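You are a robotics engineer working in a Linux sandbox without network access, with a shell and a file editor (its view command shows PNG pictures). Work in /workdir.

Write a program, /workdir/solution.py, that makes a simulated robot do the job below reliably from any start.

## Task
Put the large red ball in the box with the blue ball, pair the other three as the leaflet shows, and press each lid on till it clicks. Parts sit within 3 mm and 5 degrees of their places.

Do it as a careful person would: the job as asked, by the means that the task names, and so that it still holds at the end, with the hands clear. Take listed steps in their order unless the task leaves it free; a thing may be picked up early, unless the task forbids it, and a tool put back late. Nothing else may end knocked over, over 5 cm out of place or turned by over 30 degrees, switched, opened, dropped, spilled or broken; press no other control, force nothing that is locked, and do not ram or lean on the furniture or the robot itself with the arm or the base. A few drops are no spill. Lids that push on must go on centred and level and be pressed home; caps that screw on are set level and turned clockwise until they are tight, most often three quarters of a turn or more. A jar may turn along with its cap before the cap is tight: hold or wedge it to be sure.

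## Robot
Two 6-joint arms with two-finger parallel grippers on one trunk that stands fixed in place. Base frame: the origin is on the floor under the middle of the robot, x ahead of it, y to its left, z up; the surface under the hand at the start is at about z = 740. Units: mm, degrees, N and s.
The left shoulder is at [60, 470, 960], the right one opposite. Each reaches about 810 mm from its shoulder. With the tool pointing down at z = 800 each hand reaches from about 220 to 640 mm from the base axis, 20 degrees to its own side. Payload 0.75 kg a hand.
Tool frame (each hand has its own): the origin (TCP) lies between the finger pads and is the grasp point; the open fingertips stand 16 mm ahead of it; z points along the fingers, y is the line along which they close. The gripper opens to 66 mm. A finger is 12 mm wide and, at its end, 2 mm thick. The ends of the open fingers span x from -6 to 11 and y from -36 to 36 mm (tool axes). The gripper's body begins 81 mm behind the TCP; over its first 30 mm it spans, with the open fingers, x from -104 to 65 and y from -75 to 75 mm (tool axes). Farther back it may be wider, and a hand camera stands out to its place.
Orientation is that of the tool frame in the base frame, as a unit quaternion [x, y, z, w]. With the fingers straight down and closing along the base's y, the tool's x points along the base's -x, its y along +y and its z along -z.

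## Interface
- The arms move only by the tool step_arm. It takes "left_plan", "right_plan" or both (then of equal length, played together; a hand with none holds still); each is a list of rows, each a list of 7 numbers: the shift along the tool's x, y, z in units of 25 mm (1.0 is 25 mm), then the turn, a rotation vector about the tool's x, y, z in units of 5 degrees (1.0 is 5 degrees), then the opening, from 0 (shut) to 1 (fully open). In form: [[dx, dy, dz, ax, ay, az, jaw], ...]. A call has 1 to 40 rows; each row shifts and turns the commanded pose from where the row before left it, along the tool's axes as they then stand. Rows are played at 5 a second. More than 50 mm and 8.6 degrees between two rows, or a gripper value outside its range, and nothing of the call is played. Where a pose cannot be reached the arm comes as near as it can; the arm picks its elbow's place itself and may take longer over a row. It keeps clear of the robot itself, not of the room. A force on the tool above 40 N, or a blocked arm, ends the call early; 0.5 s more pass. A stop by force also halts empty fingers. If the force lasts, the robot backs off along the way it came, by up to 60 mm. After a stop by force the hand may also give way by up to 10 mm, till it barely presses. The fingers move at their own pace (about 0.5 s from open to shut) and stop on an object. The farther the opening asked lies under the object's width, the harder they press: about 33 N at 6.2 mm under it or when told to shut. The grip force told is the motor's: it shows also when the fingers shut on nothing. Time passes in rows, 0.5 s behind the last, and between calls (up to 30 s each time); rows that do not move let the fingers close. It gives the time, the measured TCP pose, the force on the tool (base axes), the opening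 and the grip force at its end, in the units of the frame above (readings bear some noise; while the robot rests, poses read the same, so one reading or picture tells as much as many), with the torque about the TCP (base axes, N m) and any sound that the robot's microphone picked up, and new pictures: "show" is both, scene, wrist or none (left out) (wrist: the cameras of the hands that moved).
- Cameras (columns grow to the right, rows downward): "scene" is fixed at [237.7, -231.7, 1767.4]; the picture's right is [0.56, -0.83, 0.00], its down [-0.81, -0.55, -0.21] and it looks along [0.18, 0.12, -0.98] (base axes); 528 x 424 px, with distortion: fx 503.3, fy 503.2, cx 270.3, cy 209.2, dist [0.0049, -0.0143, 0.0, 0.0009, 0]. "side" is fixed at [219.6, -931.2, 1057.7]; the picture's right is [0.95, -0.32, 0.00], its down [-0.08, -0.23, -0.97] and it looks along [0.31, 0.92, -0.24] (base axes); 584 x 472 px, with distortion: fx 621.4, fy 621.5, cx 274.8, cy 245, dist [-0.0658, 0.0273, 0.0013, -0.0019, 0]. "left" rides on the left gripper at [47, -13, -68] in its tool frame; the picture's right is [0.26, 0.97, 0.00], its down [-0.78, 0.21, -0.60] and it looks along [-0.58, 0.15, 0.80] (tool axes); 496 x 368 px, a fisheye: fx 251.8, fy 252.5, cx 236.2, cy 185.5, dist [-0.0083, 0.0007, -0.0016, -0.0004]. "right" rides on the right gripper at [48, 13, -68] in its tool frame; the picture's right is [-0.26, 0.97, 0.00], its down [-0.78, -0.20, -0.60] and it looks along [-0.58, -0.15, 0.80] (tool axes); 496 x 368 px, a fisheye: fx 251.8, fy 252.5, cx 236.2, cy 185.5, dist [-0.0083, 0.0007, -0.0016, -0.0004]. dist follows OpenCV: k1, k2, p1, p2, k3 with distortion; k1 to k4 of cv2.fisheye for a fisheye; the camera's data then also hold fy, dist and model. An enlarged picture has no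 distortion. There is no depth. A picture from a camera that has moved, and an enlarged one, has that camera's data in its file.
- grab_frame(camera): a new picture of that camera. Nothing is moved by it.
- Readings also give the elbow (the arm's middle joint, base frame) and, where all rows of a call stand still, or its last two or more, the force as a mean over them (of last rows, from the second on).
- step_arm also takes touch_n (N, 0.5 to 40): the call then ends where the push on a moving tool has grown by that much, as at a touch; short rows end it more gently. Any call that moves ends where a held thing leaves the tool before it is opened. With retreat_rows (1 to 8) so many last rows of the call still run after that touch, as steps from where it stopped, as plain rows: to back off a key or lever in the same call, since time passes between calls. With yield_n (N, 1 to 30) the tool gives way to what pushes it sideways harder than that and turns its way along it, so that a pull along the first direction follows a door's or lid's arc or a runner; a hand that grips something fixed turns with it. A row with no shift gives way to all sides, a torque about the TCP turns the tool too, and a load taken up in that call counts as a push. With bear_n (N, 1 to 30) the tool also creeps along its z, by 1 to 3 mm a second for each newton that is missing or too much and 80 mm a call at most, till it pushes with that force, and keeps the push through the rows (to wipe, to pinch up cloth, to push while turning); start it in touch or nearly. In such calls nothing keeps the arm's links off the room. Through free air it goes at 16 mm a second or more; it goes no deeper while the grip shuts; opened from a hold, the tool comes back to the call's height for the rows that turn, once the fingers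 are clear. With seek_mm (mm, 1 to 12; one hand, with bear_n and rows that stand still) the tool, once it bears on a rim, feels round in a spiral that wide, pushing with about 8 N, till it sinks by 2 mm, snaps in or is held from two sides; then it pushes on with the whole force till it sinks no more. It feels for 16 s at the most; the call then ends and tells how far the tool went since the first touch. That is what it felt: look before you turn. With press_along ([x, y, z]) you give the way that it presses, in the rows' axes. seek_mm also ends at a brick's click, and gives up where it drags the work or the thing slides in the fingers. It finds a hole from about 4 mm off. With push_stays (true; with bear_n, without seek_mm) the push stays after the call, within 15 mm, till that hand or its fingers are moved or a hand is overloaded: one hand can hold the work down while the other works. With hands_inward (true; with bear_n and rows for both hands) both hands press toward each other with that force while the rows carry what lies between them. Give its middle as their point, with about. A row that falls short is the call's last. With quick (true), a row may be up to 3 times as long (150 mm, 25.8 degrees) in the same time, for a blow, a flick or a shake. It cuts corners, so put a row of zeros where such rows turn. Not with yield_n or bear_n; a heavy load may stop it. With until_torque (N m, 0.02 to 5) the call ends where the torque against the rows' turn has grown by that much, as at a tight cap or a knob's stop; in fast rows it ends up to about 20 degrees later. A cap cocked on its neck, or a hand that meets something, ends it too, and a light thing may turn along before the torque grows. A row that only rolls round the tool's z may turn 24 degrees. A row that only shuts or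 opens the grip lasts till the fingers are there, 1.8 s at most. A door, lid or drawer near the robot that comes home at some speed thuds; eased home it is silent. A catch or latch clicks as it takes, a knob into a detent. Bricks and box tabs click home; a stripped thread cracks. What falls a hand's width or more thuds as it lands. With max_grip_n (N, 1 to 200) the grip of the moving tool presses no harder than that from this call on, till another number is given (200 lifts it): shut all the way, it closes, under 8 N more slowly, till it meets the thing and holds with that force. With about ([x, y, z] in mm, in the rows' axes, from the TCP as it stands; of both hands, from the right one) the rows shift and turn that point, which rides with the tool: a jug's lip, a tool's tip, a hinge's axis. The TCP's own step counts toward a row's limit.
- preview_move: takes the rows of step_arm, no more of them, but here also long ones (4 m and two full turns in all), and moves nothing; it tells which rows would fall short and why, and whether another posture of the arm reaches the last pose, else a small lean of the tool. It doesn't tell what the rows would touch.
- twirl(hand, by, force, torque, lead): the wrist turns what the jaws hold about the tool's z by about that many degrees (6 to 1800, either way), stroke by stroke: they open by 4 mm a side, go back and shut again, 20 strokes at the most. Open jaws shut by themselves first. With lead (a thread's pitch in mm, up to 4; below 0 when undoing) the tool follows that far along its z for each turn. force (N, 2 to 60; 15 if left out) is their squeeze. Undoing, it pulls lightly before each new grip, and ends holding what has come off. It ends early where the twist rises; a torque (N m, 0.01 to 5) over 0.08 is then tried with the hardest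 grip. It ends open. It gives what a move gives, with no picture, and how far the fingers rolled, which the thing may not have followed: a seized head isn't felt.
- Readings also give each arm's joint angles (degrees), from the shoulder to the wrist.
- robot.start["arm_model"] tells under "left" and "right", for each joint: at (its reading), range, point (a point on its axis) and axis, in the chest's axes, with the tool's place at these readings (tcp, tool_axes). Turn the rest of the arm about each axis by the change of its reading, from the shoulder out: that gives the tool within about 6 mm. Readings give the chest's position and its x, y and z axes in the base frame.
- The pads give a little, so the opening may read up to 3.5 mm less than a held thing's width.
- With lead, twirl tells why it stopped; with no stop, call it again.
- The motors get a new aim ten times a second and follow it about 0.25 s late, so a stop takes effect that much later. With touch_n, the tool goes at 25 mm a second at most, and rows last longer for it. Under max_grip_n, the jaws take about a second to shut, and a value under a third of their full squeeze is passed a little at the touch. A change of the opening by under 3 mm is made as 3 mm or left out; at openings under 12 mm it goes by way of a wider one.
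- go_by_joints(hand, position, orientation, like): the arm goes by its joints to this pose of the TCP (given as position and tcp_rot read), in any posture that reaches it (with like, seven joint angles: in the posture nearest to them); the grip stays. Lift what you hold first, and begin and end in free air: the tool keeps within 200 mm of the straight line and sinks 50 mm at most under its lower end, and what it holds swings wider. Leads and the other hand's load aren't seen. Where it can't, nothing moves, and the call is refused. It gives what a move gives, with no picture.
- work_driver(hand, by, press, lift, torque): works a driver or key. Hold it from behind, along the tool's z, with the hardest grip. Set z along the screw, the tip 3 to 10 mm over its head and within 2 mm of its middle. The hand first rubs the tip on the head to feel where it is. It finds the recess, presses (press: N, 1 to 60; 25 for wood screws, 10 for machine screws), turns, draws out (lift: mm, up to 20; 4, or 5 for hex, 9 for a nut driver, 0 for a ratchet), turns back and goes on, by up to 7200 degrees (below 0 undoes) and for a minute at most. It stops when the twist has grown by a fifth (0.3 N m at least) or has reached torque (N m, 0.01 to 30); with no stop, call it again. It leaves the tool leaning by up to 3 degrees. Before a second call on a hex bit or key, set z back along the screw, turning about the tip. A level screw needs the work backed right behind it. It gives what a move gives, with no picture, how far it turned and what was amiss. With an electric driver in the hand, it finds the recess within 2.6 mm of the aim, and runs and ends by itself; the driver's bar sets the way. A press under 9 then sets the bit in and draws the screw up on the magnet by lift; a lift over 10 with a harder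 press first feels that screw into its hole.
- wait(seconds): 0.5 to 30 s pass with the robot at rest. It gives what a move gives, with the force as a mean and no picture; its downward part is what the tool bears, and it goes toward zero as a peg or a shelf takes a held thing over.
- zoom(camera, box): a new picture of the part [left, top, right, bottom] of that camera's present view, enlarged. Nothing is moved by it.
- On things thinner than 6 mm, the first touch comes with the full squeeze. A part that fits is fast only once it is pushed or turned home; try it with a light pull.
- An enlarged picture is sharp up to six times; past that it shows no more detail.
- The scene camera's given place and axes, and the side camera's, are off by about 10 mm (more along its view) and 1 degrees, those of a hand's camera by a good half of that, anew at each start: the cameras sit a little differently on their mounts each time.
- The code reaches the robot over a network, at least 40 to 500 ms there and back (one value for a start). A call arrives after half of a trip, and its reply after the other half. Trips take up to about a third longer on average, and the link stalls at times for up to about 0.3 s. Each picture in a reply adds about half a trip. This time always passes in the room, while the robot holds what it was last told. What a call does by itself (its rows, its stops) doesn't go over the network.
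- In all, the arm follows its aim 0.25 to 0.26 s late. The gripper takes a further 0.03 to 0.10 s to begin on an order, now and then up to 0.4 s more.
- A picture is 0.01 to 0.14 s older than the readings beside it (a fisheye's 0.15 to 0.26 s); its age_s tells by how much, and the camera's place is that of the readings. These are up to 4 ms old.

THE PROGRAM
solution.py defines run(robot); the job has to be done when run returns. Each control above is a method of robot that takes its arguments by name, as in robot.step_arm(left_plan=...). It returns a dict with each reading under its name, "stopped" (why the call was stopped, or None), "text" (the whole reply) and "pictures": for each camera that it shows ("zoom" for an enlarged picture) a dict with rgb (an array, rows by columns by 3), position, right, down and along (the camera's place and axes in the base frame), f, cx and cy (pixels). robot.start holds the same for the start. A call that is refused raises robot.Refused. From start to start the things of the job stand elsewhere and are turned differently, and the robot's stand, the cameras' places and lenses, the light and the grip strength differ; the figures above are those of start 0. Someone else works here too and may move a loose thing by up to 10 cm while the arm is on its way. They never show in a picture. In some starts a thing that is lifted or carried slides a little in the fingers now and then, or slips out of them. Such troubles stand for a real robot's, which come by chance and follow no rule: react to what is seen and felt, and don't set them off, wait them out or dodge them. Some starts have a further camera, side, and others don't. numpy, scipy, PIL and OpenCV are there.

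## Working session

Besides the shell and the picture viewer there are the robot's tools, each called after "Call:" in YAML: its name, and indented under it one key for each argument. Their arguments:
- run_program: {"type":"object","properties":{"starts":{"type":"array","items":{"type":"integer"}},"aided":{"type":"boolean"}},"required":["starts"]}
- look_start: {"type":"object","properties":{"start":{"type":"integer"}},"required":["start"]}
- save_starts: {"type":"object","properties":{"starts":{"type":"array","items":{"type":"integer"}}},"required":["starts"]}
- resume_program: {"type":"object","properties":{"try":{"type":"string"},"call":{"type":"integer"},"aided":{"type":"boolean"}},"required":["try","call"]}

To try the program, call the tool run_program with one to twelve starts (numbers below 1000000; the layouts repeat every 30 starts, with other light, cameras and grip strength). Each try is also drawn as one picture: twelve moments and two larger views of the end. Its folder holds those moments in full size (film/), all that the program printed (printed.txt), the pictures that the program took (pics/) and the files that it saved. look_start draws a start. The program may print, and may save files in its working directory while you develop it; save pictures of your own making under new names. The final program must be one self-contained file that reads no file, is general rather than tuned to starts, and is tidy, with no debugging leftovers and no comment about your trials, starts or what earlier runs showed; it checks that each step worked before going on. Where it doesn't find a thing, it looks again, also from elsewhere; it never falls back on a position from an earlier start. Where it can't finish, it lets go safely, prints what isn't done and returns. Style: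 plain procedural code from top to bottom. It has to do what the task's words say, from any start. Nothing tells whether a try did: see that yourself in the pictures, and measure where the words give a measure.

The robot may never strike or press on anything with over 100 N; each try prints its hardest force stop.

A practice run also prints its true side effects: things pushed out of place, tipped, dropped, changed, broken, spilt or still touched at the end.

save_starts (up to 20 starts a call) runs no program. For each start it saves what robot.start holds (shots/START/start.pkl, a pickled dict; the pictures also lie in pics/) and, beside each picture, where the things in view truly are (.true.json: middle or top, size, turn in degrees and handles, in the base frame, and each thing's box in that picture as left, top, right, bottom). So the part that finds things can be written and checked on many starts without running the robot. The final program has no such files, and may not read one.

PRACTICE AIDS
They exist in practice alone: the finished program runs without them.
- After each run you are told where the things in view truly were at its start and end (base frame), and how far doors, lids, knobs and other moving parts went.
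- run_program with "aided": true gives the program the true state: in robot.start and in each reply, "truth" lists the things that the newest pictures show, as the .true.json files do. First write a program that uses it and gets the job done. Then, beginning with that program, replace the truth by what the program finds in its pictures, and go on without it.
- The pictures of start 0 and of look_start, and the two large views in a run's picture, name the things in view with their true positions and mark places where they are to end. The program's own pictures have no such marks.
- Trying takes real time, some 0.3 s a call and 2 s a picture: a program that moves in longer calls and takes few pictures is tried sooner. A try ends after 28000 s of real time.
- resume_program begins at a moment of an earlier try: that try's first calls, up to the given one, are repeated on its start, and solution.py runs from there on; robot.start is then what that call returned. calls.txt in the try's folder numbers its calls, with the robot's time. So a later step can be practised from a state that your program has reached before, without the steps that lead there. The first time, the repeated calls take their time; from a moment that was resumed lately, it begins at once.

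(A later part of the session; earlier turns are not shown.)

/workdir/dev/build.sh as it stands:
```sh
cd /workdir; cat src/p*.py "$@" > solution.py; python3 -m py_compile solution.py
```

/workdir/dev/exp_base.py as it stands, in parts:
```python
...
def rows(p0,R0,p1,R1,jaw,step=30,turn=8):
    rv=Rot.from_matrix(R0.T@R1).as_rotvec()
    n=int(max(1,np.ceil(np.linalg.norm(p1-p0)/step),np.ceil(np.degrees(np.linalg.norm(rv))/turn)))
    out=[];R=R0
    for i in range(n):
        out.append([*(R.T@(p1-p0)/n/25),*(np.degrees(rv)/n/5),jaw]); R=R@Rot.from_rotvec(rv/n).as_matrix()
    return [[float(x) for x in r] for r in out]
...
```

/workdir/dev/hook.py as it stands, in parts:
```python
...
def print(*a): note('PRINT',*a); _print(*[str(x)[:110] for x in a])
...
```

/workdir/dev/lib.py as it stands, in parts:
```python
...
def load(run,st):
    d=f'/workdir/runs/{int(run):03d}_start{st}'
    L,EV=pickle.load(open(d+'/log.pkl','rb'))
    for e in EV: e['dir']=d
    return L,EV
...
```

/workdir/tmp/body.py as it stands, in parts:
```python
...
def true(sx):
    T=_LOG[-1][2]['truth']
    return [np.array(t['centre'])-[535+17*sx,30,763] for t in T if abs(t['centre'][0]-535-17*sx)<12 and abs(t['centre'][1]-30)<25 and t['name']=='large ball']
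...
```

```bash
cd /workdir && cat dev/res.py dev/tr.py dev/lib.py dev/hook.py dev/mkres.py; python3 dev/res.py 038
```

```text
# res.py run : short results from notes
import sys,glob,re
for d in sorted(glob.glob('/workdir/runs/%03d_start*'%int(sys.argv[1]))):
    N=open(d+'/notes.txt').read().split('\n')
    print(d.split('_')[-1],*[f'{k} {sum(k in l for l in N)}' for k in('PUT_BALL','ROLL','PUT_LID','PRESS','SET_DOWN','snap')],N[-2])
    for l in N:
        if 'PRINT' in l or 'ROLL' in l or 'TEXT' in l and l[-15:]!="['heard: snap']": print('    ',l[:170])
# tr.py run start : changes of boxes, boxed balls and lids over boxes (aided runs), relative to their places
import sys,pickle,numpy as np
L,EV=pickle.load(open(f'/workdir/runs/{int(sys.argv[1]):03d}_start{sys.argv[2]}/log.pkl','rb'))
lo,hi=(int(sys.argv[3]),int(sys.argv[4])) if len(sys.argv)>3 else (0,9999)
B=np.array(sorted({round(t["centre"][1]/10):t["centre"] for l in L[:30][::-1] for t in l[2].get("truth",[]) if t["name"]=="sample box"}.values(),key=lambda c:-c[1]))
last={}
for i,(n,k,r) in enumerate(L):
    out=[]
    for t in r.get('truth',[]):
        d=np.array(t['centre'])-B; j=np.abs(d[:,1]).argmin(); d=d[j]
        if abs(d[0])>35 or abs(d[1])>25: continue
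        kind={'sample box':'box','box lid':'lid'}.get(t['name'],'old' if d[0]>0 else 'new')
        d=d-dict(box=(0,0,0),lid=(0,0,13),old=(17,0,4),new=(-17,0,4))[kind]; v=tuple(int(x) for x in d)+((int(t['yaw']%180-90),t['tilt']) if kind in('box','lid') else ())
        if last.get((kind,j),(0,)*len(v) if kind in('box','old') else None)!=v: out.append(f'{kind}{j}{v}'.replace(' ','')); last[kind,j]=v
    if out and lo<=i<hi: print(i+1,*out)
import glob,pickle,sys,time
for _f in sorted(glob.glob('/workdir/src/p*.py')): exec(compile(open(_f).read(),_f,'exec'))
from mont import mont
np.set_printoptions(suppress=True,linewidth=200,precision=2)
def draw(pic,seen,model,im=None,col=(0,0,255),sc=2):
    if im is None: im=cv2.resize(np.ascontiguousarray(pic['rgb'][:,:,::-1]),None,fx=sc,fy=sc,interpolation=cv2.INTER_CUBIC)
    e=model(inverse(seen)[:3,3]); at,n=edge_view(pic,seen,e)
    for u in at[in_view(pic,at)]: cv2.circle(im,tuple(int(round(x*16)) for x in (u+.5)*sc-.5),14,col,-1,cv2.LINE_AA,4)
    return im
def load(run,st):
    d=f'/workdir/runs/{int(run):03d}_start{st}'
    L,EV=pickle.load(open(d+'/log.pkl','rb'))
    for e in EV: e['dir']=d
    return L,EV
def pic_of(e):
    p=dict(e['pic']); cam=p['camera']; p['rgb']=cv2.imread(e['dir']+'/c%03d.png'%p['call'])[:,:,::-1].copy()
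    p=prepared(p,p['balance']); p['camera']=cam; sh=p['free'].shape
    p['free']=np.unpackbits(e['free'])[:sh[0]*sh[1]].reshape(sh).astype(bool); return p


# ---- development logging
import pickle as _pk, time as _tm, traceback as _tb
np.set_printoptions(suppress=True, linewidth=200, precision=1)
_LOG=[]; _NOTES=[]; _EV=[]; _JOB={}
def note(*a): _NOTES.append('[%d] '%len(_LOG)+' '.join(' '.join((('%.2f'%x if isinstance(x,float) else str(x)) for x in a)).split()).replace('[ ','['))
_print=print
def print(*a): note('PRINT',*a); _print(*[str(x)[:110] for x in a])
class _Proxy:
    def __init__(s,r): s._r=r; s.start=r.start; s.Refused=r.Refused
    def __getattr__(s,n):
        def call(**k):
            r=getattr(s._r,n)(**k)
            for p in (r.get('pictures') or {}).values(): p['call']=len(_LOG)+1; cv2.imwrite('c%03d.png'%p['call'],p['rgb'][:,:,::-1])
            _LOG.append((n,k,{a:b for a,b in r.items() if a!='pictures'}))
            extra=[l for l in r['text'].split('\n') if not l.startswith(('left_','right_','chest','time','truth','taken')) and 'joints allow' not in l and 'times; it' not in l and 'stops so far' not in l and l]
            if extra: note('TEXT',extra)
            return r
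        return call
def _keep(kind,picture,**k):
    _EV.append(dict(kind=kind,n=len(_LOG),pic={a:b for a,b in picture.items() if a not in('rgb','colour','layers','free')},free=np.packbits(picture['free']),**k))
def _wrap(name,after=None,before=None):
    f=globals()[name]
    def g(*a,**k):
        b=before(*a) if before else None
        r=f(*a,**k)
        if after: after(r,b,*a)
        return r
    globals()[name]=g
_wrap('fit_model',lambda f,b,picture,guess,model,centre,spread,enough:_keep('fit',picture,guess=guess,edges=model(inverse(f['seen'])[:3,3]).astype(np.float32),centre=centre,spread=spread,fit=f,by=_tb.extract_stack()[-3].name))
def _a(r,b,picture,colour,near,reach,depth):
    _keep('ball',picture,colour=colour,near=near,reach=reach,depth=depth,ball=r[1] if r[0]>0 else None,plain=r[0]); note('  ball',colour,float(r[0]),near.round(),r[1]-near)
_wrap('fit_ball',_a)
_wrap('fit_lid',lambda r,b,picture,rack,guess,spread:note('  lid',float(r[1]),r[0][:3,3].round(),gap(inverse(guess)@r[0],np.eye(4))))
_wrap('find_lids',lambda r,b,picture,rack,leaflet,covered:_keep('lids',picture,rack=rack,leaflet=leaflet,covered=set(covered),lids=r))
def _a(ok,t,job,arm,picture):
    f=_EV[-1]['fit']; note('  sight',ok,float(f['share']),f['count'],gap(picture['camera']@inverse(arm['mount']),t))
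_wrap('sight_rack',_a,lambda job,arm,p:tips_now(arm))
_wrap('settle',lambda r,n,job,arm,goal,*a:note('  settle',len(_LOG)-n,gap(tips_now(arm),goal)),lambda *a:len(_LOG))
def _a(r,b,job,arm,goals,step):
    if length(arm['force'])>7: note('  moved',_tb.extract_stack()[-3].name,goals[-1][2,3].round(),gap(tips_now(arm),goals[-1]),'F',arm['force'])
_wrap('move',_a)
_wrap('touch_down',lambda r,b,job,arm,q:note('  touch',_tb.extract_stack()[-3].name,'went',gap(tips_now(arm),b)[:3],'miss',gap(tips_now(arm),q)[:3]),lambda job,arm,q:tips_now(arm))
_wrap('push_down',lambda r,b,job,arm,q,F:F and note('  push',F,arm['force'],gap(tips_now(arm),tips_at(arm,q))[:3]))
_wrap('calibrate',lambda r,b,job,arm:note('CAL',arm['hand'],arm['errors']))
_wrap('grip',lambda r,b,job,arm,w:note('  grip',arm['width'],_LOG[-1][2][arm['hand']+'_grasp_force']))
def _a(r,b,job): _JOB.update(job); note('SETUP',job['rack'][:2,3],heading(job['rack']),job['box_of'],None if job['leaflet'] is None else job['leaflet'][:2,3])
_wrap('set_up',_a)
for _n in ('pick_ball','put_ball','pick_lid','put_lid','set_down'):
    _wrap(_n,None,lambda job,arm,*a,_n=_n:note(_n.upper(),arm['hand'],*[x for x in a if isinstance(x,(str,int))],a[-1][:3,3].round(),(a[-1][:2,2]*10).round(),'q',joints_for(arm,a[-1]).round()))
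_wrap('roll_ball',None,lambda job,c:note('ROLL',c))
_wrap('sight_held_ball',lambda r,b,*a:note('  held',r))
_wrap('let_go',None,lambda job,arm,o:note('LETGO',o))
_wrap('press_lid',None,lambda job,box:note('PRESS',box))
_wrap('seek_ball',lambda r,b,job,c:note('SEEK',c,None if r is None else (r.round(),r-seat_of(job,c))))
_wrap('seek_lids',lambda r,b,job:note('LIDS',*[np.r_[l[:3,3],heading(l)].round() for l in job['lids']]))
_run=run
def run(robot):
    t=_tm.process_time()
    try: _run(_Proxy(robot))
    finally:
        note('cpu',_tm.process_time()-t); _JOB.pop('robot',0)
        _pk.dump((_LOG,_EV),open('log.pkl','wb')); _pk.dump(_JOB,open('job.pkl','wb')); open('notes.txt','w').write('\n'.join(_NOTES).replace('array','')+'\n')
# mkres.py run start call body.py : builds a solution.py that resumes with the job's state
import sys,base64,os; sys.path.insert(0,'/workdir/dev')
exec(open('/workdir/dev/lib.py').read())
run_,st,call=map(int,sys.argv[1:4]); L,_=load(run_,st); job=pickle.load(open(f'runs/{run_:03d}_start{st}/job.pkl','rb')); job.pop('overview',0)
for n,k,r in L[:call]:
    if n=='go_by_joints': job['arms'][k['hand']]['aim']=pose(k['position'],Rotation.from_quat(k['orientation']).as_matrix())
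    for h,a in job['arms'].items():
        for row in k.get(h+'_plan',[]): a['aim']=a['aim']@pose(np.array(row[:3])*25,turn(np.array(row[3:6])*5)); a['opening']=row[6]*OPEN
np.set_printoptions(precision=8,threshold=10**6)
open('tmp/res.py','w').write('\n\nfrom numpy import array\ndef run(robot):\n    job=('+repr(job)+')\n    job["robot"]=robot\n    for arm in job["arms"].values(): take_readings(arm,robot.start)\n'+''.join('    '+l for l in open(sys.argv[4])))
os.system('sh dev/build.sh tmp/res.py dev/hook.py')
start120 PUT_BALL 4 ROLL 0 PUT_LID 4 PRESS 4 SET_DOWN 0 snap 4 [287] cpu 58.26
start157 PUT_BALL 4 ROLL 1 PUT_LID 4 PRESS 4 SET_DOWN 2 snap 4 [361] cpu 66.77
     [162] ROLL pink
start30 PUT_BALL 4 ROLL 0 PUT_LID 4 PRESS 4 SET_DOWN 0 snap 4 [312] cpu 63.13
start37 PUT_BALL 4 ROLL 0 PUT_LID 4 PRESS 4 SET_DOWN 2 snap 4 [440] cpu 71.05
start67 PUT_BALL 4 ROLL 0 PUT_LID 4 PRESS 4 SET_DOWN 2 snap 4 [382] cpu 64.96
start90 PUT_BALL 4 ROLL 0 PUT_LID 4 PRESS 4 SET_DOWN 0 snap 4 [308] cpu 58.85
start93 PUT_BALL 4 ROLL 0 PUT_LID 4 PRESS 4 SET_DOWN 0 snap 4 [308] cpu 62.01
```

```bash
cd /workdir && python3 dev/tr.py 038 157 78 95; ls shots/157/pics; python3 -c "
import json;print(json.dumps(json.load(open('shots/157/pics/000_scene.true.json')))[:3000])"
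```

```text
81 new1(-1,0,45)
82 new1(0,0,28)
84 new1(-1,-1,14)
86 old1(-1,0,0) new1(-1,-1,0)
000_left.json
000_left.png
000_left.true.json
000_right.json
000_right.png
000_right.true.json
000_scene.json
000_scene.png
000_scene.true.json
000_side.json
000_side.png
000_side.true.json
{"time_s": 0.0, "things": [{"name": "sample box", "centre": [535.0, 130.0, 759.0], "size": [48.0, 74.0, 22.0], "yaw": -90.0, "tilt": 0, "foot_top_z": [748.0, 770.0], "box": [226, 257, 282, 300]}, {"name": "large ball", "centre": [552.0, 130.0, 763.0], "size": [22.0, 22.0, 22.0], "yaw": -90.0, "tilt": 0, "foot_top_z": [752.0, 774.0], "box": [237, 266, 251, 280]}, {"name": "sample box", "centre": [535.0, 50.0, 759.0], "size": [48.0, 74.0, 22.0], "yaw": -90.0, "tilt": 0, "foot_top_z": [748.0, 770.0], "box": [246, 219, 299, 258]}, {"name": "large ball", "centre": [552.0, 50.0, 763.0], "size": [22.0, 22.0, 22.0], "yaw": -90.0, "tilt": 0, "foot_top_z": [752.0, 774.0], "box": [256, 227, 270, 240]}, {"name": "sample box", "centre": [535.0, -30.0, 759.0], "size": [48.0, 74.0, 22.0], "yaw": -90.0, "tilt": 0, "foot_top_z": [748.0, 770.0], "box": [264, 184, 314, 221]}, {"name": "large ball", "centre": [552.0, -30.0, 763.0], "size": [22.0, 22.0, 22.0], "yaw": -90.0, "tilt": 0, "foot_top_z": [752.0, 774.0], "box": [274, 192, 287, 204]}, {"name": "sample box", "centre": [535.0, -110.0, 759.0], "size": [48.0, 74.0, 22.0], "yaw": -90.0, "tilt": 0, "foot_top_z": [748.0, 770.0], "box": [280, 153, 328, 187]}, {"name": "large ball", "centre": [552.0, -110.0, 763.0], "size": [22.0, 22.0, 22.0], "yaw": -90.0, "tilt": 0, "foot_top_z": [752.0, 774.0], "box": [289, 159, 302, 171]}, {"name": "large ball", "centre": [608.0, -59.0, 751.0], "size": [22.0, 22.0, 22.0], "yaw": -149.0, "tilt": 0, "foot_top_z": [740.0, 762.0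], "box": [250, 176, 262, 188]}, {"name": "large ball", "centre": [323.0, 24.0, 751.0], "size": [22.0, 22.0, 22.0], "yaw": 6.0, "tilt": 0, "foot_top_z": [740.0, 762.0], "box": [396, 260, 410, 274]}, {"name": "large ball", "centre": [377.0, 15.0, 757.0], "size": [22.0, 22.0, 22.0], "yaw": -68.0, "tilt": 0, "foot_top_z": [746.0, 768.0], "box": [365, 243, 379, 257]}, {"name": "large ball", "centre": [298.0, 129.0, 751.0], "size": [22.0, 22.0, 22.0], "yaw": 116.0, "tilt": 0, "foot_top_z": [740.0, 762.0], "box": [397, 321, 412, 336]}, {"name": "box lid", "centre": [352.0, -42.0, 749.0], "size": [48.0, 74.0, 19.0], "yaw": -90.0, "tilt": 0, "foot_top_z": [740.0, 759.0], "box": [369, 210, 418, 251]}, {"name": "box lid", "centre": [409.0, -135.0, 749.0], "size": [48.0, 74.0, 19.0], "yaw": -93.0, "tilt": 0, "foot_top_z": [740.0, 759.0], "box": [351, 164, 401, 201]}, {"name": "box lid", "centre": [460.0, -232.0, 749.0], "size": [48.0, 74.0, 19.0], "yaw": -15.0, "tilt": 0, "foot_top_z": [740.0, 759.0], "box": [341, 119, 384, 158]}, {"name": "box lid", "centre": [548.0, -234.0, 749.0], "size": [48.0, 74.0, 19.0], "yaw": 22.0, "tilt": 0, "foot_top_z": [740.0, 759.0], "box": [305, 110, 333, 144]}]}
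```

```bash
cd /workdir && python3 dev/tr.py 038 157 86; grep -v "lid 0\.\|sight" runs/038_start157/notes.txt | sed -n '/PUT_BALL.*pink/,$p' | head -110
```

```text
[150] PUT_BALL right pink [520. -125. 773.] [4. -3.] q [50. 66. 50. -35. 61. -84.]
[154] ball pink 0.42 [518. -124. 791.] [-0.1 0.3 -1. ]
[154] held [-0.7 -0. -3.8]
[156] settle 2 [0.6 -0.1 -0. -0.1 -0.1 -0.1]
[157] ball pink 0.42 [519. -122. 777.] [-0.1 0.2 -1.4]
[157] held [-0.9 -0. -3.4]
[157] LETGO 25.00
[162] ball pink 0.76 [518. -124. 763.] [0.7 1.2 -1.1]
[162] SEEK pink (([518., -121., 763.]), ([0.4, 2.2, 0. ]))
[162] ROLL pink
[168] settle 2 [-0.2 0. 0. 0. 0.1 -0. ]
[169] touch roll_ball went [2. 0.7 -4.4] miss [1.8 0.7 4.1]
[170] touch roll_ball went [-0.7 1.8 -2. ] miss [1.1 2.6 3.1]
[171] touch roll_ball went [-0.9 -5.3 0.6] miss [1. 1.7 2.7]
[175] ball pink 0.79 [518. -124. 763.] [-0.7 -0.1 0.2]
[175] SEEK pink (([517., -124., 763.]), ([-0.6, -0.3, 0. ]))
[177] ball red 0.68 [517. -44. 763.] [-0.1 -0.9 -1.2]
[177] SEEK red (([517., -44., 763.]), ([-0.4, -0. , 0. ]))
[179] ball blue 0.75 [550. -43. 763.] [0. -0.4 -0.4]
[179] SEEK blue (([550., -43., 763.]), ([-0.1, -0.1, 0. ]))
[181] ball yellow 0.75 [517. 36. 763.] [-1.8 -0.2 0.3]
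[181] SEEK yellow (([515., 36., 763.]), ([-1.7, -0.4, 0. ]))
[183] ball green 0.62 [550. 37. 763.] [-0.1 0.2 0.2]
[183] SEEK green (([550., 37., 763.]), ([-0. , 0.1, 0. ]))
[185] ball white 0.74 [516. 116. 763.] [-0.8 0.8 0.7]
[185] SEEK white (([515., 117., 763.]), ([-0.7, 0.4, 0. ]))
[187] ball orange 0.76 [549. 117. 763.] [-0.4 0.5 0.6]
[187] SEEK orange (([549., 117., 763.]), ([-0.2, 0.1, 0. ]))
[189] ball pink 0.80 [518. -124. 763.] [-0.7 -0.1 0.2]
[189] SEEK pink (([517., -124., 763.]), ([-0.6, -0.3, 0. ]))
[191] ball black 0.66 [551. -123. 763.] [-0.6 -0.1 -0.4]
[191] SEEK black (([550., -123., 763.]), ([-0.7, 0.3, 0. ]))
[192] LIDS [549. -247. 749. -67.] [460. -246. 749. 77.] [351. -58. 749. 1.] [409. -150. 749. -2.]
[192] PICK_LID left [351. -58. 749.] [2. 0.] q [-64. 69. 42. 10. 65. 112.]
[201] settle 1 [-0.8 0.6 -0.9 0.1 0.1 -0. ]
[203] grip 47.20 28.50
[204] PUT_LID left [531. 116. 770.] [2. -0.] q [-37. 62. 53. 5. 56. 140.]
[218] settle 10 [-0.4 -0.1 -0.9 -0. 0.1 0.1]
[219] LETGO 58.00
[221] PRESS 0
[226] settle 1 [0.3 0. 0.4 -0.2 -0.2 -0.2]
[226] ball None 0.86 [516. 116. 763.] [-0.4 0.3 0.2]
[226] ball None 0.75 [549. 117. 763.] [-0. -0. 0.2]
[227] touch press_lid went [-0.6 -0.1 -9.5] miss [-0.3 -0.1 1.9]
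[228] push 4 [0.2 0.6 4.5] [-1. 0.4 -1.3]
[229] push 9 [0.8 0. 11.4] [-0.2 0.2 -0.4]
[230] push 14 [1.7 -2.4 14.7] [-0.4 0.3 -0.6]
[231] TEXT ['heard: snap']
[231] push 19 [4.7 -3.4 18.8] [0.1 -0. -1.6]
[235] LIDS [549. -247. 749. -68.] [460. -247. 749. 76.] [409. -150. 749. -2.]
[235] PICK_LID right [460. -247. 749.] [-1. -2.] q [36. 56. 70. -10. 62. -34.]
[243] settle 1 [-0.4 0.5 0.2 0.1 0.1 0. ]
[245] grip 47.20 29.30
[246] PUT_LID right [534. -124. 772.] [2. 0.] q [41. 64. 48. -10. 57. -134.]
[254] settle 4 [-0.4 0.1 1.6 -0. 0.1 0.1]
[255] LETGO 58.00
[257] PRESS 3
[262] settle 1 [-0.6 -0.9 -1. -0.2 0.2 0.1]
[262] ball None 0.86 [518. -124. 763.] [-0. -0.2 0.1]
[262] ball None 0.54 [551. -123. 763.] [0.5 0. 0.3]
[263] touch press_lid went [1.1 2. -9.1] miss [0.5 1.1 0.9]
[264] push 4 [-1.8 -1.8 6.8] [-0.5 -0.4 -0.5]
[265] push 9 [3.5 3.5 12.3] [-0.4 -0.2 -0.3]
[266] push 14 [1.5 2.7 15.4] [-0.6 -0.4 -0.6]
[267] TEXT ['heard: snap']
[267] push 19 [7.8 6.4 19. ] [0. 0.1 -1.7]
[271] LIDS [549. -247. 749. -67.] [408. -150. 749. -2.]
[271] PICK_LID right [549. -247. 749.] [-2. 5.] q [15. 67. 52. 31. 67. 69.]
[278] settle 0 [-0.8 0.4 -0.7 0.1 0.3 0.1]
[280] grip 47.20 29.00
[281] PUT_LID right [534. -43. 770.] [5. 0.] q [51. 70. 42. -30. 50. -113.]
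[289] settle 2 [-0.1 0.1 -0.5 0.1 -0. -0. ]
[290] LETGO 58.00
[292] PRESS 2
[296] settle 1 [0.2 0.5 -0.9 -0. 0. 0.1]
[296] ball None 0.77 [517. -44. 763.] [-0. -0. 0.3]
[296] ball None 0.83 [550. -43. 763.] [0.1 0. 0.2]
[297] touch press_lid went [-0.8 -1.3 -7.6] miss [-0.6 -0.8 2.5]
[298] push 4 [-1. -1. 5.6] [-1.7 -1.6 -2. ]
[299] push 9 [1.5 2.2 9.8] [-0.4 0. -0.5]
[300] push 14 [1.4 1. 16. ] [-0.7 -0.1 -1. ]
[301] TEXT ['heard: snap']
[301] push 19 [4.2 3.8 17.9] [-0.8 -0.2 -1.7]
[305] LIDS [409. -150. 749. -2.]
[305] PICK_LID right [409. -150. 749.] [0. 0.] q [44. 53. 74. -1. 52. 48.]
[312] settle 0 [-0.9 -1. 0.5 -0.3 0.5 0.2]
[314] grip 47.20 29.50
[315] SET_DOWN right [401. -41. 750.] [0. -0.] q [54. 66. 47. -2. 65. -110.]
[320] settle 2 [-0.2 -0.9 0.5 -0.2 0.1 -0.1]
[321] touch set_down went [1.1 1.8 -6. ] miss [0.9 0.9 -0.5]
[321] LETGO 56.20
[325] LIDS [401. -41. 749. -15.]
[325] PICK_LID left [401. -41. 749.] [4. -1.] q [-60. 65. 54. 19. 48. 123.]
[335] settle 1 [0.6 0.2 -0.4 0. -0.2 0. ]
[337] grip 47.20 28.80
[338] PUT_LID left [533. 37. 771.] [4. 0.] q [-46. 70. 37. 17. 59. 126.]
[345] settle 3 [-0.2 0.3 -0.1 0. 0.1 0.1]
[346] LETGO 58.00
[348] PRESS 1
[353] settle 1 [-0.2 0.8 0.1 -0.1 -0.1 0.2]
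[353] ball None 0.86 [517. 36. 763.] [-1. -0.5 0.3]
[353] ball None 0.61 [550. 37. 763.] [0.2 -0. 0.1]
[354] touch press_lid went [-0.7 -0.3 -10. ] miss [-0.8 0.5 1.1]
[355] push 4 [0.7 0.1 8. ] [0.9 -0.4 -0.6]
[356] push 9 [0.9 0.1 11.3] [-0.2 0.4 -0.1]
[357] push 14 [1.2 -0.2 15.4] [-0.1 0.5 -0.4]
[358] TEXT ['heard: snap']
[358] push 19 [4. -4.9 18.9] [0.1 0.5 -1.2]
[361] cpu 66.77Traceback (most recent call last):
  File "/workdir/dev/tr.py", line 4, in <module>
    lo,hi=(int(sys.argv[3]),int(sys.argv[4])) if len(sys.argv)>3 else (0,9999)
                                ~~~~~~~~^^^
IndexError: list index out of range
```

```bash
cd /workdir && python3 dev/tr.py 038 157 86 999; python3 - <<'E'
import pickle
L,EV=pickle.load(open('/workdir/runs/038_start157/log.pkl','rb'))
for i in (180,346,350,353,356,358,360):
    print(i+1,[(t['name'][-4:],t['centre']) for t in L[i][2].get('truth',[]) if abs(t['centre'][1]-50)<15])
E
```

```text
127 new0(1,-1,43)
128 new0(-1,0,42)
129 new0(1,-1,26)
130 new0(1,0,26)
131 new0(2,0,15)
132 new0(0,0,14)
134 old0(-1,0,0) new0(0,0,0)
152 new3(0,1,42)
153 new3(1,2,28)
155 new3(1,1,16)
156 new3(1,2,15)
158 new3(1,2,0)
169 new3(2,2,0)
170 old3(-1,0,0) new3(1,3,0)
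171 new3(1,0,0)
172 new3(0,-1,0)
206 lid0(0,-1,42,0,2)
207 lid0(0,0,25,0,2)
209 lid0(-1,2,10,0,2)
210 lid0(0,-1,13,0,3)
211 lid0(-1,0,12,0,3)
212 lid0(1,-1,13,0,3)
213 lid0(0,0,12,0,3)
214 lid0(3,-2,15,0,3)
215 lid0(0,-1,13,0,3)
216 lid0(-1,0,12,0,2)
217 lid0(1,-1,13,0,3)
218 lid0(0,0,12,0,3)
220 lid0(0,0,1,0,0)
228 new0(0,1,0) lid0(-1,1,1,0,0)
229 box0(0,1,0,0,0)
230 box0(-1,1,0,0,0) lid0(-1,1,0,0,1)
231 lid0(-1,1,-1,0,0)
232 box0(0,0,0,0,0) old0(0,0,0) new0(0,0,0) lid0(0,0,0,0,0)
233 old0(-1,0,0)
248 lid3(2,2,38,0,1)
249 lid3(2,1,25,0,1)
251 lid3(2,0,13,0,3)
252 lid3(0,-1,14,0,2)
253 lid3(1,1,12,0,3)
254 lid3(0,0,15,0,3)
256 lid3(0,0,1,0,0)
263 old3(0,0,0)
264 lid3(0,-1,1,0,0)
265 box3(0,-1,0,0,0) old3(-1,0,0) lid3(-1,-1,1,0,0)
266 box3(-1,-1,0,0,0) lid3(-1,-1,0,0,1)
267 lid3(-1,-1,-1,0,0)
268 box3(0,-1,0,0,0) lid3(0,-1,0,0,0)
269 box3(0,0,0,0,0) lid3(0,0,0,0,0)
284 lid2(-2,-2,40,0,0)
285 lid2(-1,-2,41,0,0)
286 lid2(0,0,23,0,1)
288 lid2(0,0,10,0,0)
289 lid2(-1,0,12,0,1)
290 lid2(0,0,12,0,1)
291 old2(0,0,0) lid2(0,0,1,0,0)
297 old2(-1,0,0) lid2(0,-1,1,0,0)
298 box2(0,-1,0,0,0) old2(-1,-1,0) lid2(-1,-1,1,0,0)
299 lid2(-1,-1,1,0,1)
300 box2(-1,-1,0,0,0) lid2(-1,-1,0,0,2)
301 lid2(-1,-1,0,0,1)
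302 box2(0,0,0,0,0) old2(-1,0,0) lid2(0,0,0,0,0)
340 lid1(0,1,40,0,0)
341 lid1(1,0,24,0,1)
342 lid1(1,-1,24,0,1)
343 lid1(0,0,10,0,2)
344 lid1(1,-1,14,0,2)
345 lid1(0,0,12,0,2)
347 lid1(0,0,1,0,0)
354 old1(0,0,0)
355 box1(-1,0,0,0,0) old1(-1,0,0) new1(-1,0,0) lid1(-1,0,1,0,0)
356 lid1(-1,1,1,0,0)
357 new1(-2,0,0) lid1(-1,1,0,0,0)
358 box1(-1,1,0,0,0) old1(-1,1,0) lid1(-1,1,-1,0,0)
359 box1(0,0,0,0,0) old1(-1,0,0) lid1(0,0,0,0,0)
181 [(' box', [535.0, 50.0, 759.0]), ('ball', [551.0, 50.0, 763.0]), ('ball', [517.0, 49.0, 763.0])]
347 [(' box', [535.0, 50.0, 759.0]), ('ball', [551.0, 50.0, 763.0]), ('ball', [517.0, 49.0, 763.0]), (' lid', [535.0, 50.0, 773.0])]
351 [(' box', [535.0, 50.0, 759.0]), ('ball', [551.0, 50.0, 763.0]), ('ball', [517.0, 49.0, 763.0]), (' lid', [535.0, 50.0, 773.0])]
354 [(' box', [535.0, 50.0, 759.0]), ('ball', [552.0, 50.0, 763.0]), ('ball', [517.0, 49.0, 763.0]), (' lid', [535.0, 50.0, 773.0])]
357 [(' box', [534.0, 50.0, 759.0]), ('ball', [551.0, 50.0, 763.0]), ('ball', [516.0, 50.0, 763.0]), (' lid', [534.0, 51.0, 772.0])]
359 [(' box', [535.0, 50.0, 759.0]), ('ball', [551.0, 50.0, 763.0]), ('ball', [516.0, 50.0, 763.0]), (' lid', [535.0, 50.0, 772.0])]
361 [(' box', [535.0, 50.0, 759.0]), ('ball', [551.0, 50.0, 763.0]), ('ball', [516.0, 50.0, 763.0]), (' lid', [535.0, 50.0, 772.0])]
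```

```bash
cd /workdir && ls runs/038_start157 | grep -v "^c[0-9]"; ls runs/038_start157/film; ls; ls start0 start0/pics
```

```text
calls.txt
film
film.png
job.pkl
log.pkl
notes.txt
pics
printed.txt
solution.py
00_0s.png
01_63s.png
02_115s.png
03_177s.png
04_256s.png
05_364s.png
06_467s.png
07_476s.png
08_562s.png
09_672s.png
10_808s.png
11_927s.png
__pycache__
dev
pics
runs
shots
solution.py
src
start0
tmp
start0:
pics

start0/pics:
000_left.json
000_left.png
000_right.json
000_right.png
000_scene.json
000_scene.png
000_side.json
000_side.png
```

```bash
cd /workdir && cat > dev/fault.py <<'E'


# ---- development only: drops what is held by opening the jaws, to practise the recovery
class _Faulty:
    def __init__(s,r):
        s._r=r; s.start=r.start; s.Refused=r.Refused; s.w={'left':66,'right':66}; s.left={True:2,False:2}
        s.rng=np.random.default_rng(int(abs(r.start['left_position'][0])*10))
    def __getattr__(s,n):
        def call(**k):
            hit=False
            if n=='step_arm':
                h='left' if 'left_plan' in k else 'right'; rows=k[h+'_plan']; lid=s.w[h]>35
                if rows[0][6]==0 and s.shut.get(h) and s.w[h]>8 and s.left[lid]:
                    for i,row in enumerate(rows):
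                        if np.abs(row[:6]).max()>0.1 and s.rng.random()<0.016:
                            jaw=(s.w[h]+9)/66; s.left[lid]-=1; hit=True
                            rest=(rows[i:]+[[0.0]*7]*2)[:2]
                            k[h+'_plan']=rows[:i]+[r[:6]+[jaw] for r in rest]+[[0.0]*6+[jaw]]+[[0.0]*7]*4
                            break
                s.shut[h]=rows[-1][6]==0
            r=getattr(s._r,n)(**k)
            for h in s.w: s.w[h]=r.get(h+'_gripper_width',s.w[h])
            if hit: r=dict(r,stopped='DROP '+('lid' if lid else 'ball'))
            return r
        return call
    shut={}
_run2=run
def run(robot): _run2(_Faulty(robot))
E
sh dev/build.sh dev/hook.py dev/fault.py
```

```text
(no output)
```

Call:
run_program:
  starts: [40,41,42,43,46,47,48,49]
  aided: true

```text
start 40: the program ran to its end; ended at 1340 s after 555 calls; force stops 0; side effects: none; picture: runs/039_start40/film.png
truly, at the start (base frame, mm): sample box middle [485.0, 130.0, 759.0], turned -90.0 degrees; large ball middle [502.0, 130.0, 763.0], turned -90.0 degrees; sample box middle [485.0, 50.0, 759.0], turned -90.0 degrees; large ball middle [502.0, 50.0, 763.0], turned -90.0 degrees; sample box middle [485.0, -30.0, 759.0], turned -90.0 degrees; large ball middle [502.0, -30.0, 763.0], turned -90.0 degrees; sample box middle [485.0, -110.0, 759.0], turned -90.0 degrees; large ball middle [502.0, -110.0, 763.0], turned -90.0 degrees; large ball middle [557.0, 251.0, 751.0], turned 137.0 degrees; large ball middle [395.0, -41.0, 751.0], turned -48.0 degrees; large ball middle [591.0, 163.0, 751.0], turned -113.0 degrees; large ball middle [300.0, 340.0, 751.0], turned 2.0 degrees; box lid middle [608.0, -233.0, 749.0], turned -137.0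 degrees; box lid middle [307.0, -15.0, 749.0], turned 71.0 degrees; box lid middle [583.0, -110.0, 749.0], turned 164.0 degrees; box lid middle [310.0, -257.0, 749.0], turned 69.0 degrees
truly, at the end (base frame, mm): sample box middle [485.0, 130.0, 759.0], turned -90.0 degrees; large ball middle [501.0, 130.0, 763.0], turned -90.0 degrees; sample box middle [485.0, 50.0, 759.0], turned -90.0 degrees; large ball middle [501.0, 50.0, 763.0], turned -90.0 degrees; sample box middle [485.0, -30.0, 759.0], turned -90.0 degrees; large ball middle [501.0, -30.0, 763.0], turned -90.0 degrees; sample box middle [485.0, -110.0, 759.0], turned -90.0 degrees; large ball middle [501.0, -110.0, 763.0], turned -88.0 degrees; large ball middle [479.0, 1489.0, 746.0], turned 31.0 degrees; large ball middle [468.0, 50.0, 763.0], turned -129.0 degrees; large ball middle [468.0, -31.0, 763.0], turned -142.0 degrees; large ball middle [469.0, -110.0, 763.0], turned -176.0 degrees; box lid middle [485.0, -30.0, 772.0], turned -90.0 degrees; box lid middle [485.0, 50.0, 772.0], turned -90.0 degrees; box lid middle [485.0, -110.0, 772.0], turned 90.0 degrees; box lid middle [310.0, -257.0, 749.0], turned 69.0 degrees
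Trying again: right arm: DROP ball
Trying again: left arm: DROP ball
Trying again: right arm: DROP lid
Trying again: right arm: DROP lid
Not done: the white ball and the orange one were not both seen in their places.
Not done: no lid has clicked on the box with the orange ball.

start 41: the program ran to its end; ended at 530 s after 209 calls; force stops 0; side effects: none; picture: runs/039_start41/film.png
truly, at the start (base frame, mm): sample box middle [435.0, 80.0, 759.0], turned -90.0 degrees; large ball middle [452.0, 80.0, 763.0], turned -90.0 degrees; sample box middle [435.0, 0.0, 759.0], turned -90.0 degrees; large ball middle [452.0, 0.0, 763.0], turned -90.0 degrees; sample box middle [435.0, -80.0, 759.0], turned -90.0 degrees; large ball middle [452.0, -80.0, 763.0], turned -90.0 degrees; sample box middle [435.0, -160.0, 759.0], turned -90.0 degrees; large ball middle [452.0, -160.0, 763.0], turned -90.0 degrees; large ball middle [526.0, -6.0, 751.0], turned 113.0 degrees; large ball middle [272.0, 277.0, 751.0], turned -134.0 degrees; large ball middle [485.0, 158.0, 751.0], turned 59.0 degrees; large ball middle [436.0, 141.0, 757.0], turned -34.0 degrees; box lid middle [295.0, -63.0, 749.0], turned -105.0 degrees; box lid middle [293.0, -173.0, 749.0], turned -72.0 degrees; box lid middle [301.0, -280.0, 749.0], turned -18.0 degrees; box lid middle [463.0, -288.0, 749.0], turned -2.0 degrees
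truly, at the end (base frame, mm): sample box middle [435.0, 80.0, 759.0], turned -90.0 degrees; large ball middle [452.0, 80.0, 763.0], turned -90.0 degrees; sample box middle [435.0, 0.0, 759.0], turned -90.0 degrees; large ball middle [452.0, 0.0, 763.0], turned -90.0 degrees; sample box middle [435.0, -80.0, 759.0], turned -90.0 degrees; large ball middle [451.0, -80.0, 763.0], turned -90.0 degrees; sample box middle [435.0, -160.0, 759.0], turned -90.0 degrees; large ball middle [451.0, -160.0, 763.0], turned -90.0 degrees; large ball middle [419.0, 80.0, 763.0], turned -65.0 degrees; large ball middle [418.0, 0.0, 763.0], turned -118.0 degrees; large ball middle [418.0, -80.0, 763.0], turned -146.0 degrees; large ball middle [418.0, -160.0, 763.0], turned 44.0 degrees; box lid middle [295.0, -63.0, 749.0], turned -105.0 degrees; box lid middle [293.0, -173.0, 749.0], turned -72.0 degrees; box lid middle [300.0, -280.0, 749.0], turned -17.0 degrees; box lid middle [463.0, -288.0, 749.0], turned -2.0 degrees
Trying again: left arm: DROP ball
Trying again: left arm: DROP ball
Trying again: right arm: DROP lid
Giving up: right arm: DROP lid
Not done: no lid has clicked on the box with the blue ball.
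Not done: no lid has clicked on the box with the green ball.
Not done: no lid has clicked on the box with the orange ball.
Not done: no lid has clicked on the box with the black ball.

start 42: the program ran to its end; ended at 940 s after 391 calls; force stops 0; side effects: none; picture: runs/039_start42/film.png
truly, at the start (base frame, mm): sample box middle [485.0, 80.0, 759.0], turned -90.0 degrees; large ball middle [502.0, 80.0, 763.0], turned -90.0 degrees; sample box middle [485.0, 0.0, 759.0], turned -90.0 degrees; large ball middle [502.0, 0.0, 763.0], turned -90.0 degrees; sample box middle [485.0, -80.0, 759.0], turned -90.0 degrees; large ball middle [502.0, -80.0, 763.0], turned -90.0 degrees; sample box middle [485.0, -160.0, 759.0], turned -90.0 degrees; large ball middle [502.0, -160.0, 763.0], turned -90.0 degrees; large ball middle [394.0, 140.0, 751.0], turned 117.0 degrees; large ball middle [412.0, 1.0, 759.0], turned -148.0 degrees; large ball middle [283.0, 89.0, 757.0], turned -38.0 degrees; large ball middle [340.0, 215.0, 751.0], turned 132.0 degrees; box lid middle [333.0, -84.0, 749.0], turned -110.0 degrees; box lid middle [375.0, -211.0, 749.0], turned 47.0 degrees; box lid middle [421.0, -321.0, 749.0], turned -103.0 degrees; box lid middle [541.0, -279.0, 749.0], turned -173.0 degrees
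truly, at the end (base frame, mm): sample box middle [485.0, 80.0, 759.0], turned -90.0 degrees; large ball middle [501.0, 80.0, 763.0], turned -90.0 degrees; sample box middle [485.0, 0.0, 759.0], turned -90.0 degrees; large ball middle [501.0, 0.0, 763.0], turned -90.0 degrees; sample box middle [485.0, -80.0, 759.0], turned -90.0 degrees; large ball middle [501.0, -80.0, 763.0], turned -90.0 degrees; sample box middle [485.0, -160.0, 759.0], turned -90.0 degrees; large ball middle [502.0, -160.0, 763.0], turned -90.0 degrees; large ball middle [468.0, 81.0, 763.0], turned -36.0 degrees; large ball middle [468.0, 0.0, 763.0], turned 10.0 degrees; large ball middle [469.0, -80.0, 763.0], turned 32.0 degrees; large ball middle [469.0, -159.0, 763.0], turned 83.0 degrees; box lid middle [485.0, 80.0, 773.0], turned -90.0 degrees; box lid middle [485.0, 0.0, 772.0], turned 90.0 degrees; box lid middle [485.0, -80.0, 772.0], turned 90.0 degrees; box lid middle [485.0, -160.0, 772.0], turned -90.0 degrees
Trying again: left arm: DROP ball
Trying again: left arm: DROP ball
Trying again: right arm: DROP lid
Trying again: right arm: DROP lid

start 43: the program ran to its end; ended at 1149 s after 440 calls; force stops 0; side effects: none; picture: runs/039_start43/film.png
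truly, at the start (base frame, mm): sample box middle [535.0, 130.0, 759.0], turned -90.0 degrees; large ball middle [552.0, 130.0, 763.0], turned -90.0 degrees; sample box middle [535.0, 50.0, 759.0], turned -90.0 degrees; large ball middle [552.0, 50.0, 763.0], turned -90.0 degrees; sample box middle [535.0, -30.0, 759.0], turned -90.0 degrees; large ball middle [552.0, -30.0, 763.0], turned -90.0 degrees; sample box middle [535.0, -110.0, 759.0], turned -90.0 degrees; large ball middle [552.0, -110.0, 763.0], turned -90.0 degrees; large ball middle [575.0, -244.0, 751.0], turned -149.0 degrees; large ball middle [475.0, 231.0, 751.0], turned -168.0 degrees; large ball middle [357.0, 25.0, 751.0], turned 25.0 degrees; large ball middle [446.0, 38.0, 751.0], turned 103.0 degrees; box lid middle [375.0, -30.0, 749.0], turned -86.0 degrees; box lid middle [351.0, -122.0, 749.0], turned 156.0 degrees; box lid middle [418.0, -224.0, 749.0], turned -4.0 degrees; box lid middle [667.0, -210.0, 749.0], turned -64.0 degrees
truly, at the end (base frame, mm): sample box middle [535.0, 130.0, 759.0], turned -90.0 degrees; large ball middle [552.0, 130.0, 763.0], turned -90.0 degrees; sample box middle [535.0, 50.0, 759.0], turned -90.0 degrees; large ball middle [551.0, 50.0, 763.0], turned -90.0 degrees; sample box middle [535.0, -30.0, 759.0], turned -90.0 degrees; large ball middle [551.0, -30.0, 763.0], turned -90.0 degrees; sample box middle [535.0, -110.0, 759.0], turned -90.0 degrees; large ball middle [552.0, -110.0, 763.0], turned -90.0 degrees; large ball middle [518.0, 130.0, 763.0], turned 48.0 degrees; large ball middle [519.0, 51.0, 763.0], turned -44.0 degrees; large ball middle [518.0, -30.0, 763.0], turned 140.0 degrees; large ball middle [518.0, -109.0, 763.0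], turned 61.0 degrees; box lid middle [535.0, 130.0, 772.0], turned -90.0 degrees; box lid middle [535.0, -30.0, 773.0], turned -90.0 degrees; box lid middle [535.0, 50.0, 772.0], turned 90.0 degrees; box lid middle [535.0, -110.0, 772.0], turned -90.0 degrees
Trying again: left arm: DROP ball
Trying again: left arm: DROP ball
Trying again: right arm: DROP lid
Trying again: right arm: DROP lid

start 46: the program ran to its end; ended at 1119 s after 460 calls; force stops 0; side effects: none; picture: runs/039_start46/film.png
truly, at the start (base frame, mm): sample box middle [485.0, 130.0, 759.0], turned -90.0 degrees; large ball middle [502.0, 130.0, 763.0], turned -90.0 degrees; sample box middle [485.0, 50.0, 759.0], turned -90.0 degrees; large ball middle [502.0, 50.0, 763.0], turned -90.0 degrees; sample box middle [485.0, -30.0, 759.0], turned -90.0 degrees; large ball middle [502.0, -30.0, 763.0], turned -90.0 degrees; sample box middle [485.0, -110.0, 759.0], turned -90.0 degrees; large ball middle [502.0, -110.0, 763.0], turned -90.0 degrees; large ball middle [588.0, 179.0, 751.0], turned -164.0 degrees; large ball middle [450.0, 235.0, 751.0], turned -150.0 degrees; large ball middle [331.0, 316.0, 751.0], turned -43.0 degrees; large ball middle [560.0, 62.0, 751.0], turned -91.0 degrees; box lid middle [367.0, -80.0, 749.0], turned -83.0 degrees; box lid middle [570.0, -37.0, 749.0], turned 178.0 degrees; box lid middle [316.0, -250.0, 749.0], turned -54.0 degrees; box lid middle [464.0, -242.0, 749.0], turned 102.0 degrees
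truly, at the end (base frame, mm): sample box middle [485.0, 130.0, 759.0], turned -90.0 degrees; large ball middle [501.0, 130.0, 763.0], turned -90.0 degrees; sample box middle [485.0, 50.0, 759.0], turned -90.0 degrees; large ball middle [501.0, 50.0, 763.0], turned -90.0 degrees; sample box middle [485.0, -30.0, 759.0], turned -90.0 degrees; large ball middle [501.0, -30.0, 763.0], turned -90.0 degrees; sample box middle [485.0, -110.0, 759.0], turned -90.0 degrees; large ball middle [502.0, -110.0, 763.0], turned -90.0 degrees; large ball middle [469.0, 130.0, 763.0], turned 51.0 degrees; large ball middle [469.0, 50.0, 763.0], turned 4.0 degrees; large ball middle [469.0, -31.0, 763.0], turned -27.0 degrees; large ball middle [470.0, -110.0, 763.0], turned 66.0 degrees; box lid middle [485.0, 130.0, 772.0], turned 90.0 degrees; box lid middle [485.0, 50.0, 772.0], turned -90.0 degrees; box lid middle [486.0, -110.0, 773.0], turned 90.0 degrees; box lid middle [485.0, -30.0, 772.0], turned -90.0 degrees
Trying again: left arm: DROP ball
Trying again: left arm: DROP ball
Trying again: right arm: DROP lid
Trying again: right arm: DROP lid
Trying again: left arm: stopped in row 8 (left hand): the held thing left the tool; the commanded pose is now

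start 47: the program ran to its end; ended at 1239 s after 462 calls; force stops 0; side effects: none; picture: runs/039_start47/film.png
truly, at the start (base frame, mm): sample box middle [485.0, 80.0, 759.0], turned -90.0 degrees; large ball middle [502.0, 80.0, 763.0], turned -90.0 degrees; sample box middle [485.0, 0.0, 759.0], turned -90.0 degrees; large ball middle [502.0, 0.0, 763.0], turned -90.0 degrees; sample box middle [485.0, -80.0, 759.0], turned -90.0 degrees; large ball middle [502.0, -80.0, 763.0], turned -90.0 degrees; sample box middle [485.0, -160.0, 759.0], turned -90.0 degrees; large ball middle [502.0, -160.0, 763.0], turned -90.0 degrees; large ball middle [591.0, -185.0, 751.0], turned -156.0 degrees; large ball middle [373.0, 221.0, 751.0], turned 133.0 degrees; large ball middle [302.0, 260.0, 751.0], turned 177.0 degrees; large ball middle [565.0, 75.0, 751.0], turned -48.0 degrees; box lid middle [578.0, -30.0, 749.0], turned -159.0 degrees; box lid middle [332.0, -74.0, 749.0], turned 12.0 degrees; box lid middle [379.0, -252.0, 749.0], turned 3.0 degrees; box lid middle [610.0, -321.0, 749.0], turned -110.0 degrees
truly, at the end (base frame, mm): sample box middle [485.0, 80.0, 759.0], turned -90.0 degrees; large ball middle [501.0, 80.0, 763.0], turned -90.0 degrees; sample box middle [485.0, 0.0, 759.0], turned -90.0 degrees; large ball middle [501.0, 0.0, 763.0], turned -88.0 degrees; sample box middle [485.0, -80.0, 759.0], turned -90.0 degrees; large ball middle [502.0, -80.0, 763.0], turned -90.0 degrees; sample box middle [485.0, -160.0, 759.0], turned -90.0 degrees; large ball middle [501.0, -161.0, 763.0], turned -90.0 degrees; large ball middle [468.0, 80.0, 763.0], turned 63.0 degrees; large ball middle [469.0, 0.0, 763.0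], turned 127.0 degrees; large ball middle [154.0, -47.0, 57.0], turned 121.0 degrees; large ball middle [468.0, -160.0, 763.0], turned 119.0 degrees; box lid middle [578.0, -30.0, 749.0], turned -159.0 degrees; box lid middle [485.0, 80.0, 772.0], turned 90.0 degrees; box lid middle [485.0, 0.0, 772.0], turned 90.0 degrees; box lid middle [484.0, -161.0, 773.0], turned -90.0 degrees
Trying again: left arm: DROP ball
Trying again: left arm: DROP ball
Trying again: right arm: DROP lid
Trying again: right arm: DROP lid
Not done: the red ball and the blue one were not both seen in their places.
Not done: no lid has clicked on the box with the blue ball.

start 48: the program ran to its end; ended at 1072 s after 430 calls; force stops 0; side effects: none; picture: runs/039_start48/film.png
truly, at the start (base frame, mm): sample box middle [535.0, 80.0, 759.0], turned -90.0 degrees; large ball middle [552.0, 80.0, 763.0], turned -90.0 degrees; sample box middle [535.0, 0.0, 759.0], turned -90.0 degrees; large ball middle [552.0, 0.0, 763.0], turned -90.0 degrees; sample box middle [535.0, -80.0, 759.0], turned -90.0 degrees; large ball middle [552.0, -80.0, 763.0], turned -90.0 degrees; sample box middle [535.0, -160.0, 759.0], turned -90.0 degrees; large ball middle [552.0, -160.0, 763.0], turned -90.0 degrees; large ball middle [487.0, -254.0, 751.0], turned 145.0 degrees; large ball middle [399.0, 268.0, 751.0], turned -137.0 degrees; large ball middle [468.0, 115.0, 759.0], turned -147.0 degrees; large ball middle [308.0, -24.0, 751.0], turned 90.0 degrees; box lid middle [377.0, -61.0, 749.0], turned -81.0 degrees; box lid middle [411.0, -156.0, 749.0], turned -79.0 degrees; box lid middle [400.0, -306.0, 749.0], turned 118.0 degrees; box lid middle [560.0, -298.0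, 749.0], turned -42.0 degrees
truly, at the end (base frame, mm): sample box middle [535.0, 80.0, 759.0], turned -90.0 degrees; large ball middle [551.0, 80.0, 763.0], turned -90.0 degrees; sample box middle [535.0, 0.0, 759.0], turned -90.0 degrees; large ball middle [552.0, 0.0, 763.0], turned -90.0 degrees; sample box middle [535.0, -80.0, 759.0], turned -90.0 degrees; large ball middle [551.0, -80.0, 763.0], turned -90.0 degrees; sample box middle [535.0, -160.0, 759.0], turned -90.0 degrees; large ball middle [552.0, -160.0, 763.0], turned -90.0 degrees; large ball middle [519.0, 80.0, 763.0], turned -173.0 degrees; large ball middle [519.0, 0.0, 763.0], turned 63.0 degrees; large ball middle [518.0, -80.0, 763.0], turned -94.0 degrees; large ball middle [519.0, -160.0, 763.0], turned -120.0 degrees; box lid middle [535.0, -160.0, 772.0], turned 90.0 degrees; box lid middle [535.0, 80.0, 773.0], turned 90.0 degrees; box lid middle [535.0, -80.0, 772.0], turned -90.0 degrees; box lid middle [535.0, 0.0, 772.0], turned -90.0 degrees
Trying again: left arm: DROP ball
Trying again: left arm: DROP ball
Trying again: right arm: DROP lid
Trying again: right arm: DROP lid

start 49: the program ran to its end; ended at 1155 s after 444 calls; force stops 0; side effects: none; picture: runs/039_start49/film.png
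truly, at the start (base frame, mm): sample box middle [485.0, 130.0, 759.0], turned -90.0 degrees; large ball middle [502.0, 130.0, 763.0], turned -90.0 degrees; sample box middle [485.0, 50.0, 759.0], turned -90.0 degrees; large ball middle [502.0, 50.0, 763.0], turned -90.0 degrees; sample box middle [485.0, -30.0, 759.0], turned -90.0 degrees; large ball middle [502.0, -30.0, 763.0], turned -90.0 degrees; sample box middle [485.0, -110.0, 759.0], turned -90.0 degrees; large ball middle [502.0, -110.0, 763.0], turned -90.0 degrees; large ball middle [271.0, -10.0, 751.0], turned -79.0 degrees; large ball middle [329.0, 116.0, 757.0], turned 3.0 degrees; large ball middle [268.0, 116.0, 751.0], turned 18.0 degrees; large ball middle [454.0, 234.0, 751.0], turned -121.0 degrees; box lid middle [362.0, -20.0, 749.0], turned 128.0 degrees; box lid middle [334.0, -127.0, 749.0], turned 116.0 degrees; box lid middle [564.0, -197.0, 749.0], turned 133.0 degrees; box lid middle [358.0, -240.0, 749.0], turned 16.0 degrees
truly, at the end (base frame, mm): sample box middle [485.0, 130.0, 759.0], turned -90.0 degrees; large ball middle [502.0, 130.0, 763.0], turned -90.0 degrees; sample box middle [485.0, 50.0, 759.0], turned -90.0 degrees; large ball middle [501.0, 50.0, 763.0], turned -90.0 degrees; sample box middle [485.0, -30.0, 759.0], turned -90.0 degrees; large ball middle [502.0, -30.0, 763.0], turned -90.0 degrees; sample box middle [485.0, -110.0, 759.0], turned -90.0 degrees; large ball middle [502.0, -110.0, 763.0], turned -90.0 degrees; large ball middle [469.0, 131.0, 763.0], turned 130.0 degrees; large ball middle [468.0, 51.0, 763.0], turned 119.0 degrees; large ball middle [468.0, -31.0, 763.0], turned 7.0 degrees; large ball middle [469.0, -110.0, 763.0],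 turned 30.0 degrees; box lid middle [485.0, 130.0, 772.0], turned 90.0 degrees; box lid middle [485.0, -30.0, 772.0], turned -90.0 degrees; box lid middle [484.0, 50.0, 773.0], turned -90.0 degrees; box lid middle [485.0, -110.0, 772.0], turned -90.0 degrees
Trying again: left arm: DROP ball
Trying again: left arm: DROP ball
Trying again: a lid is not where it was
Trying again: left arm: DROP lid
Trying again: left arm: DROP lid
```

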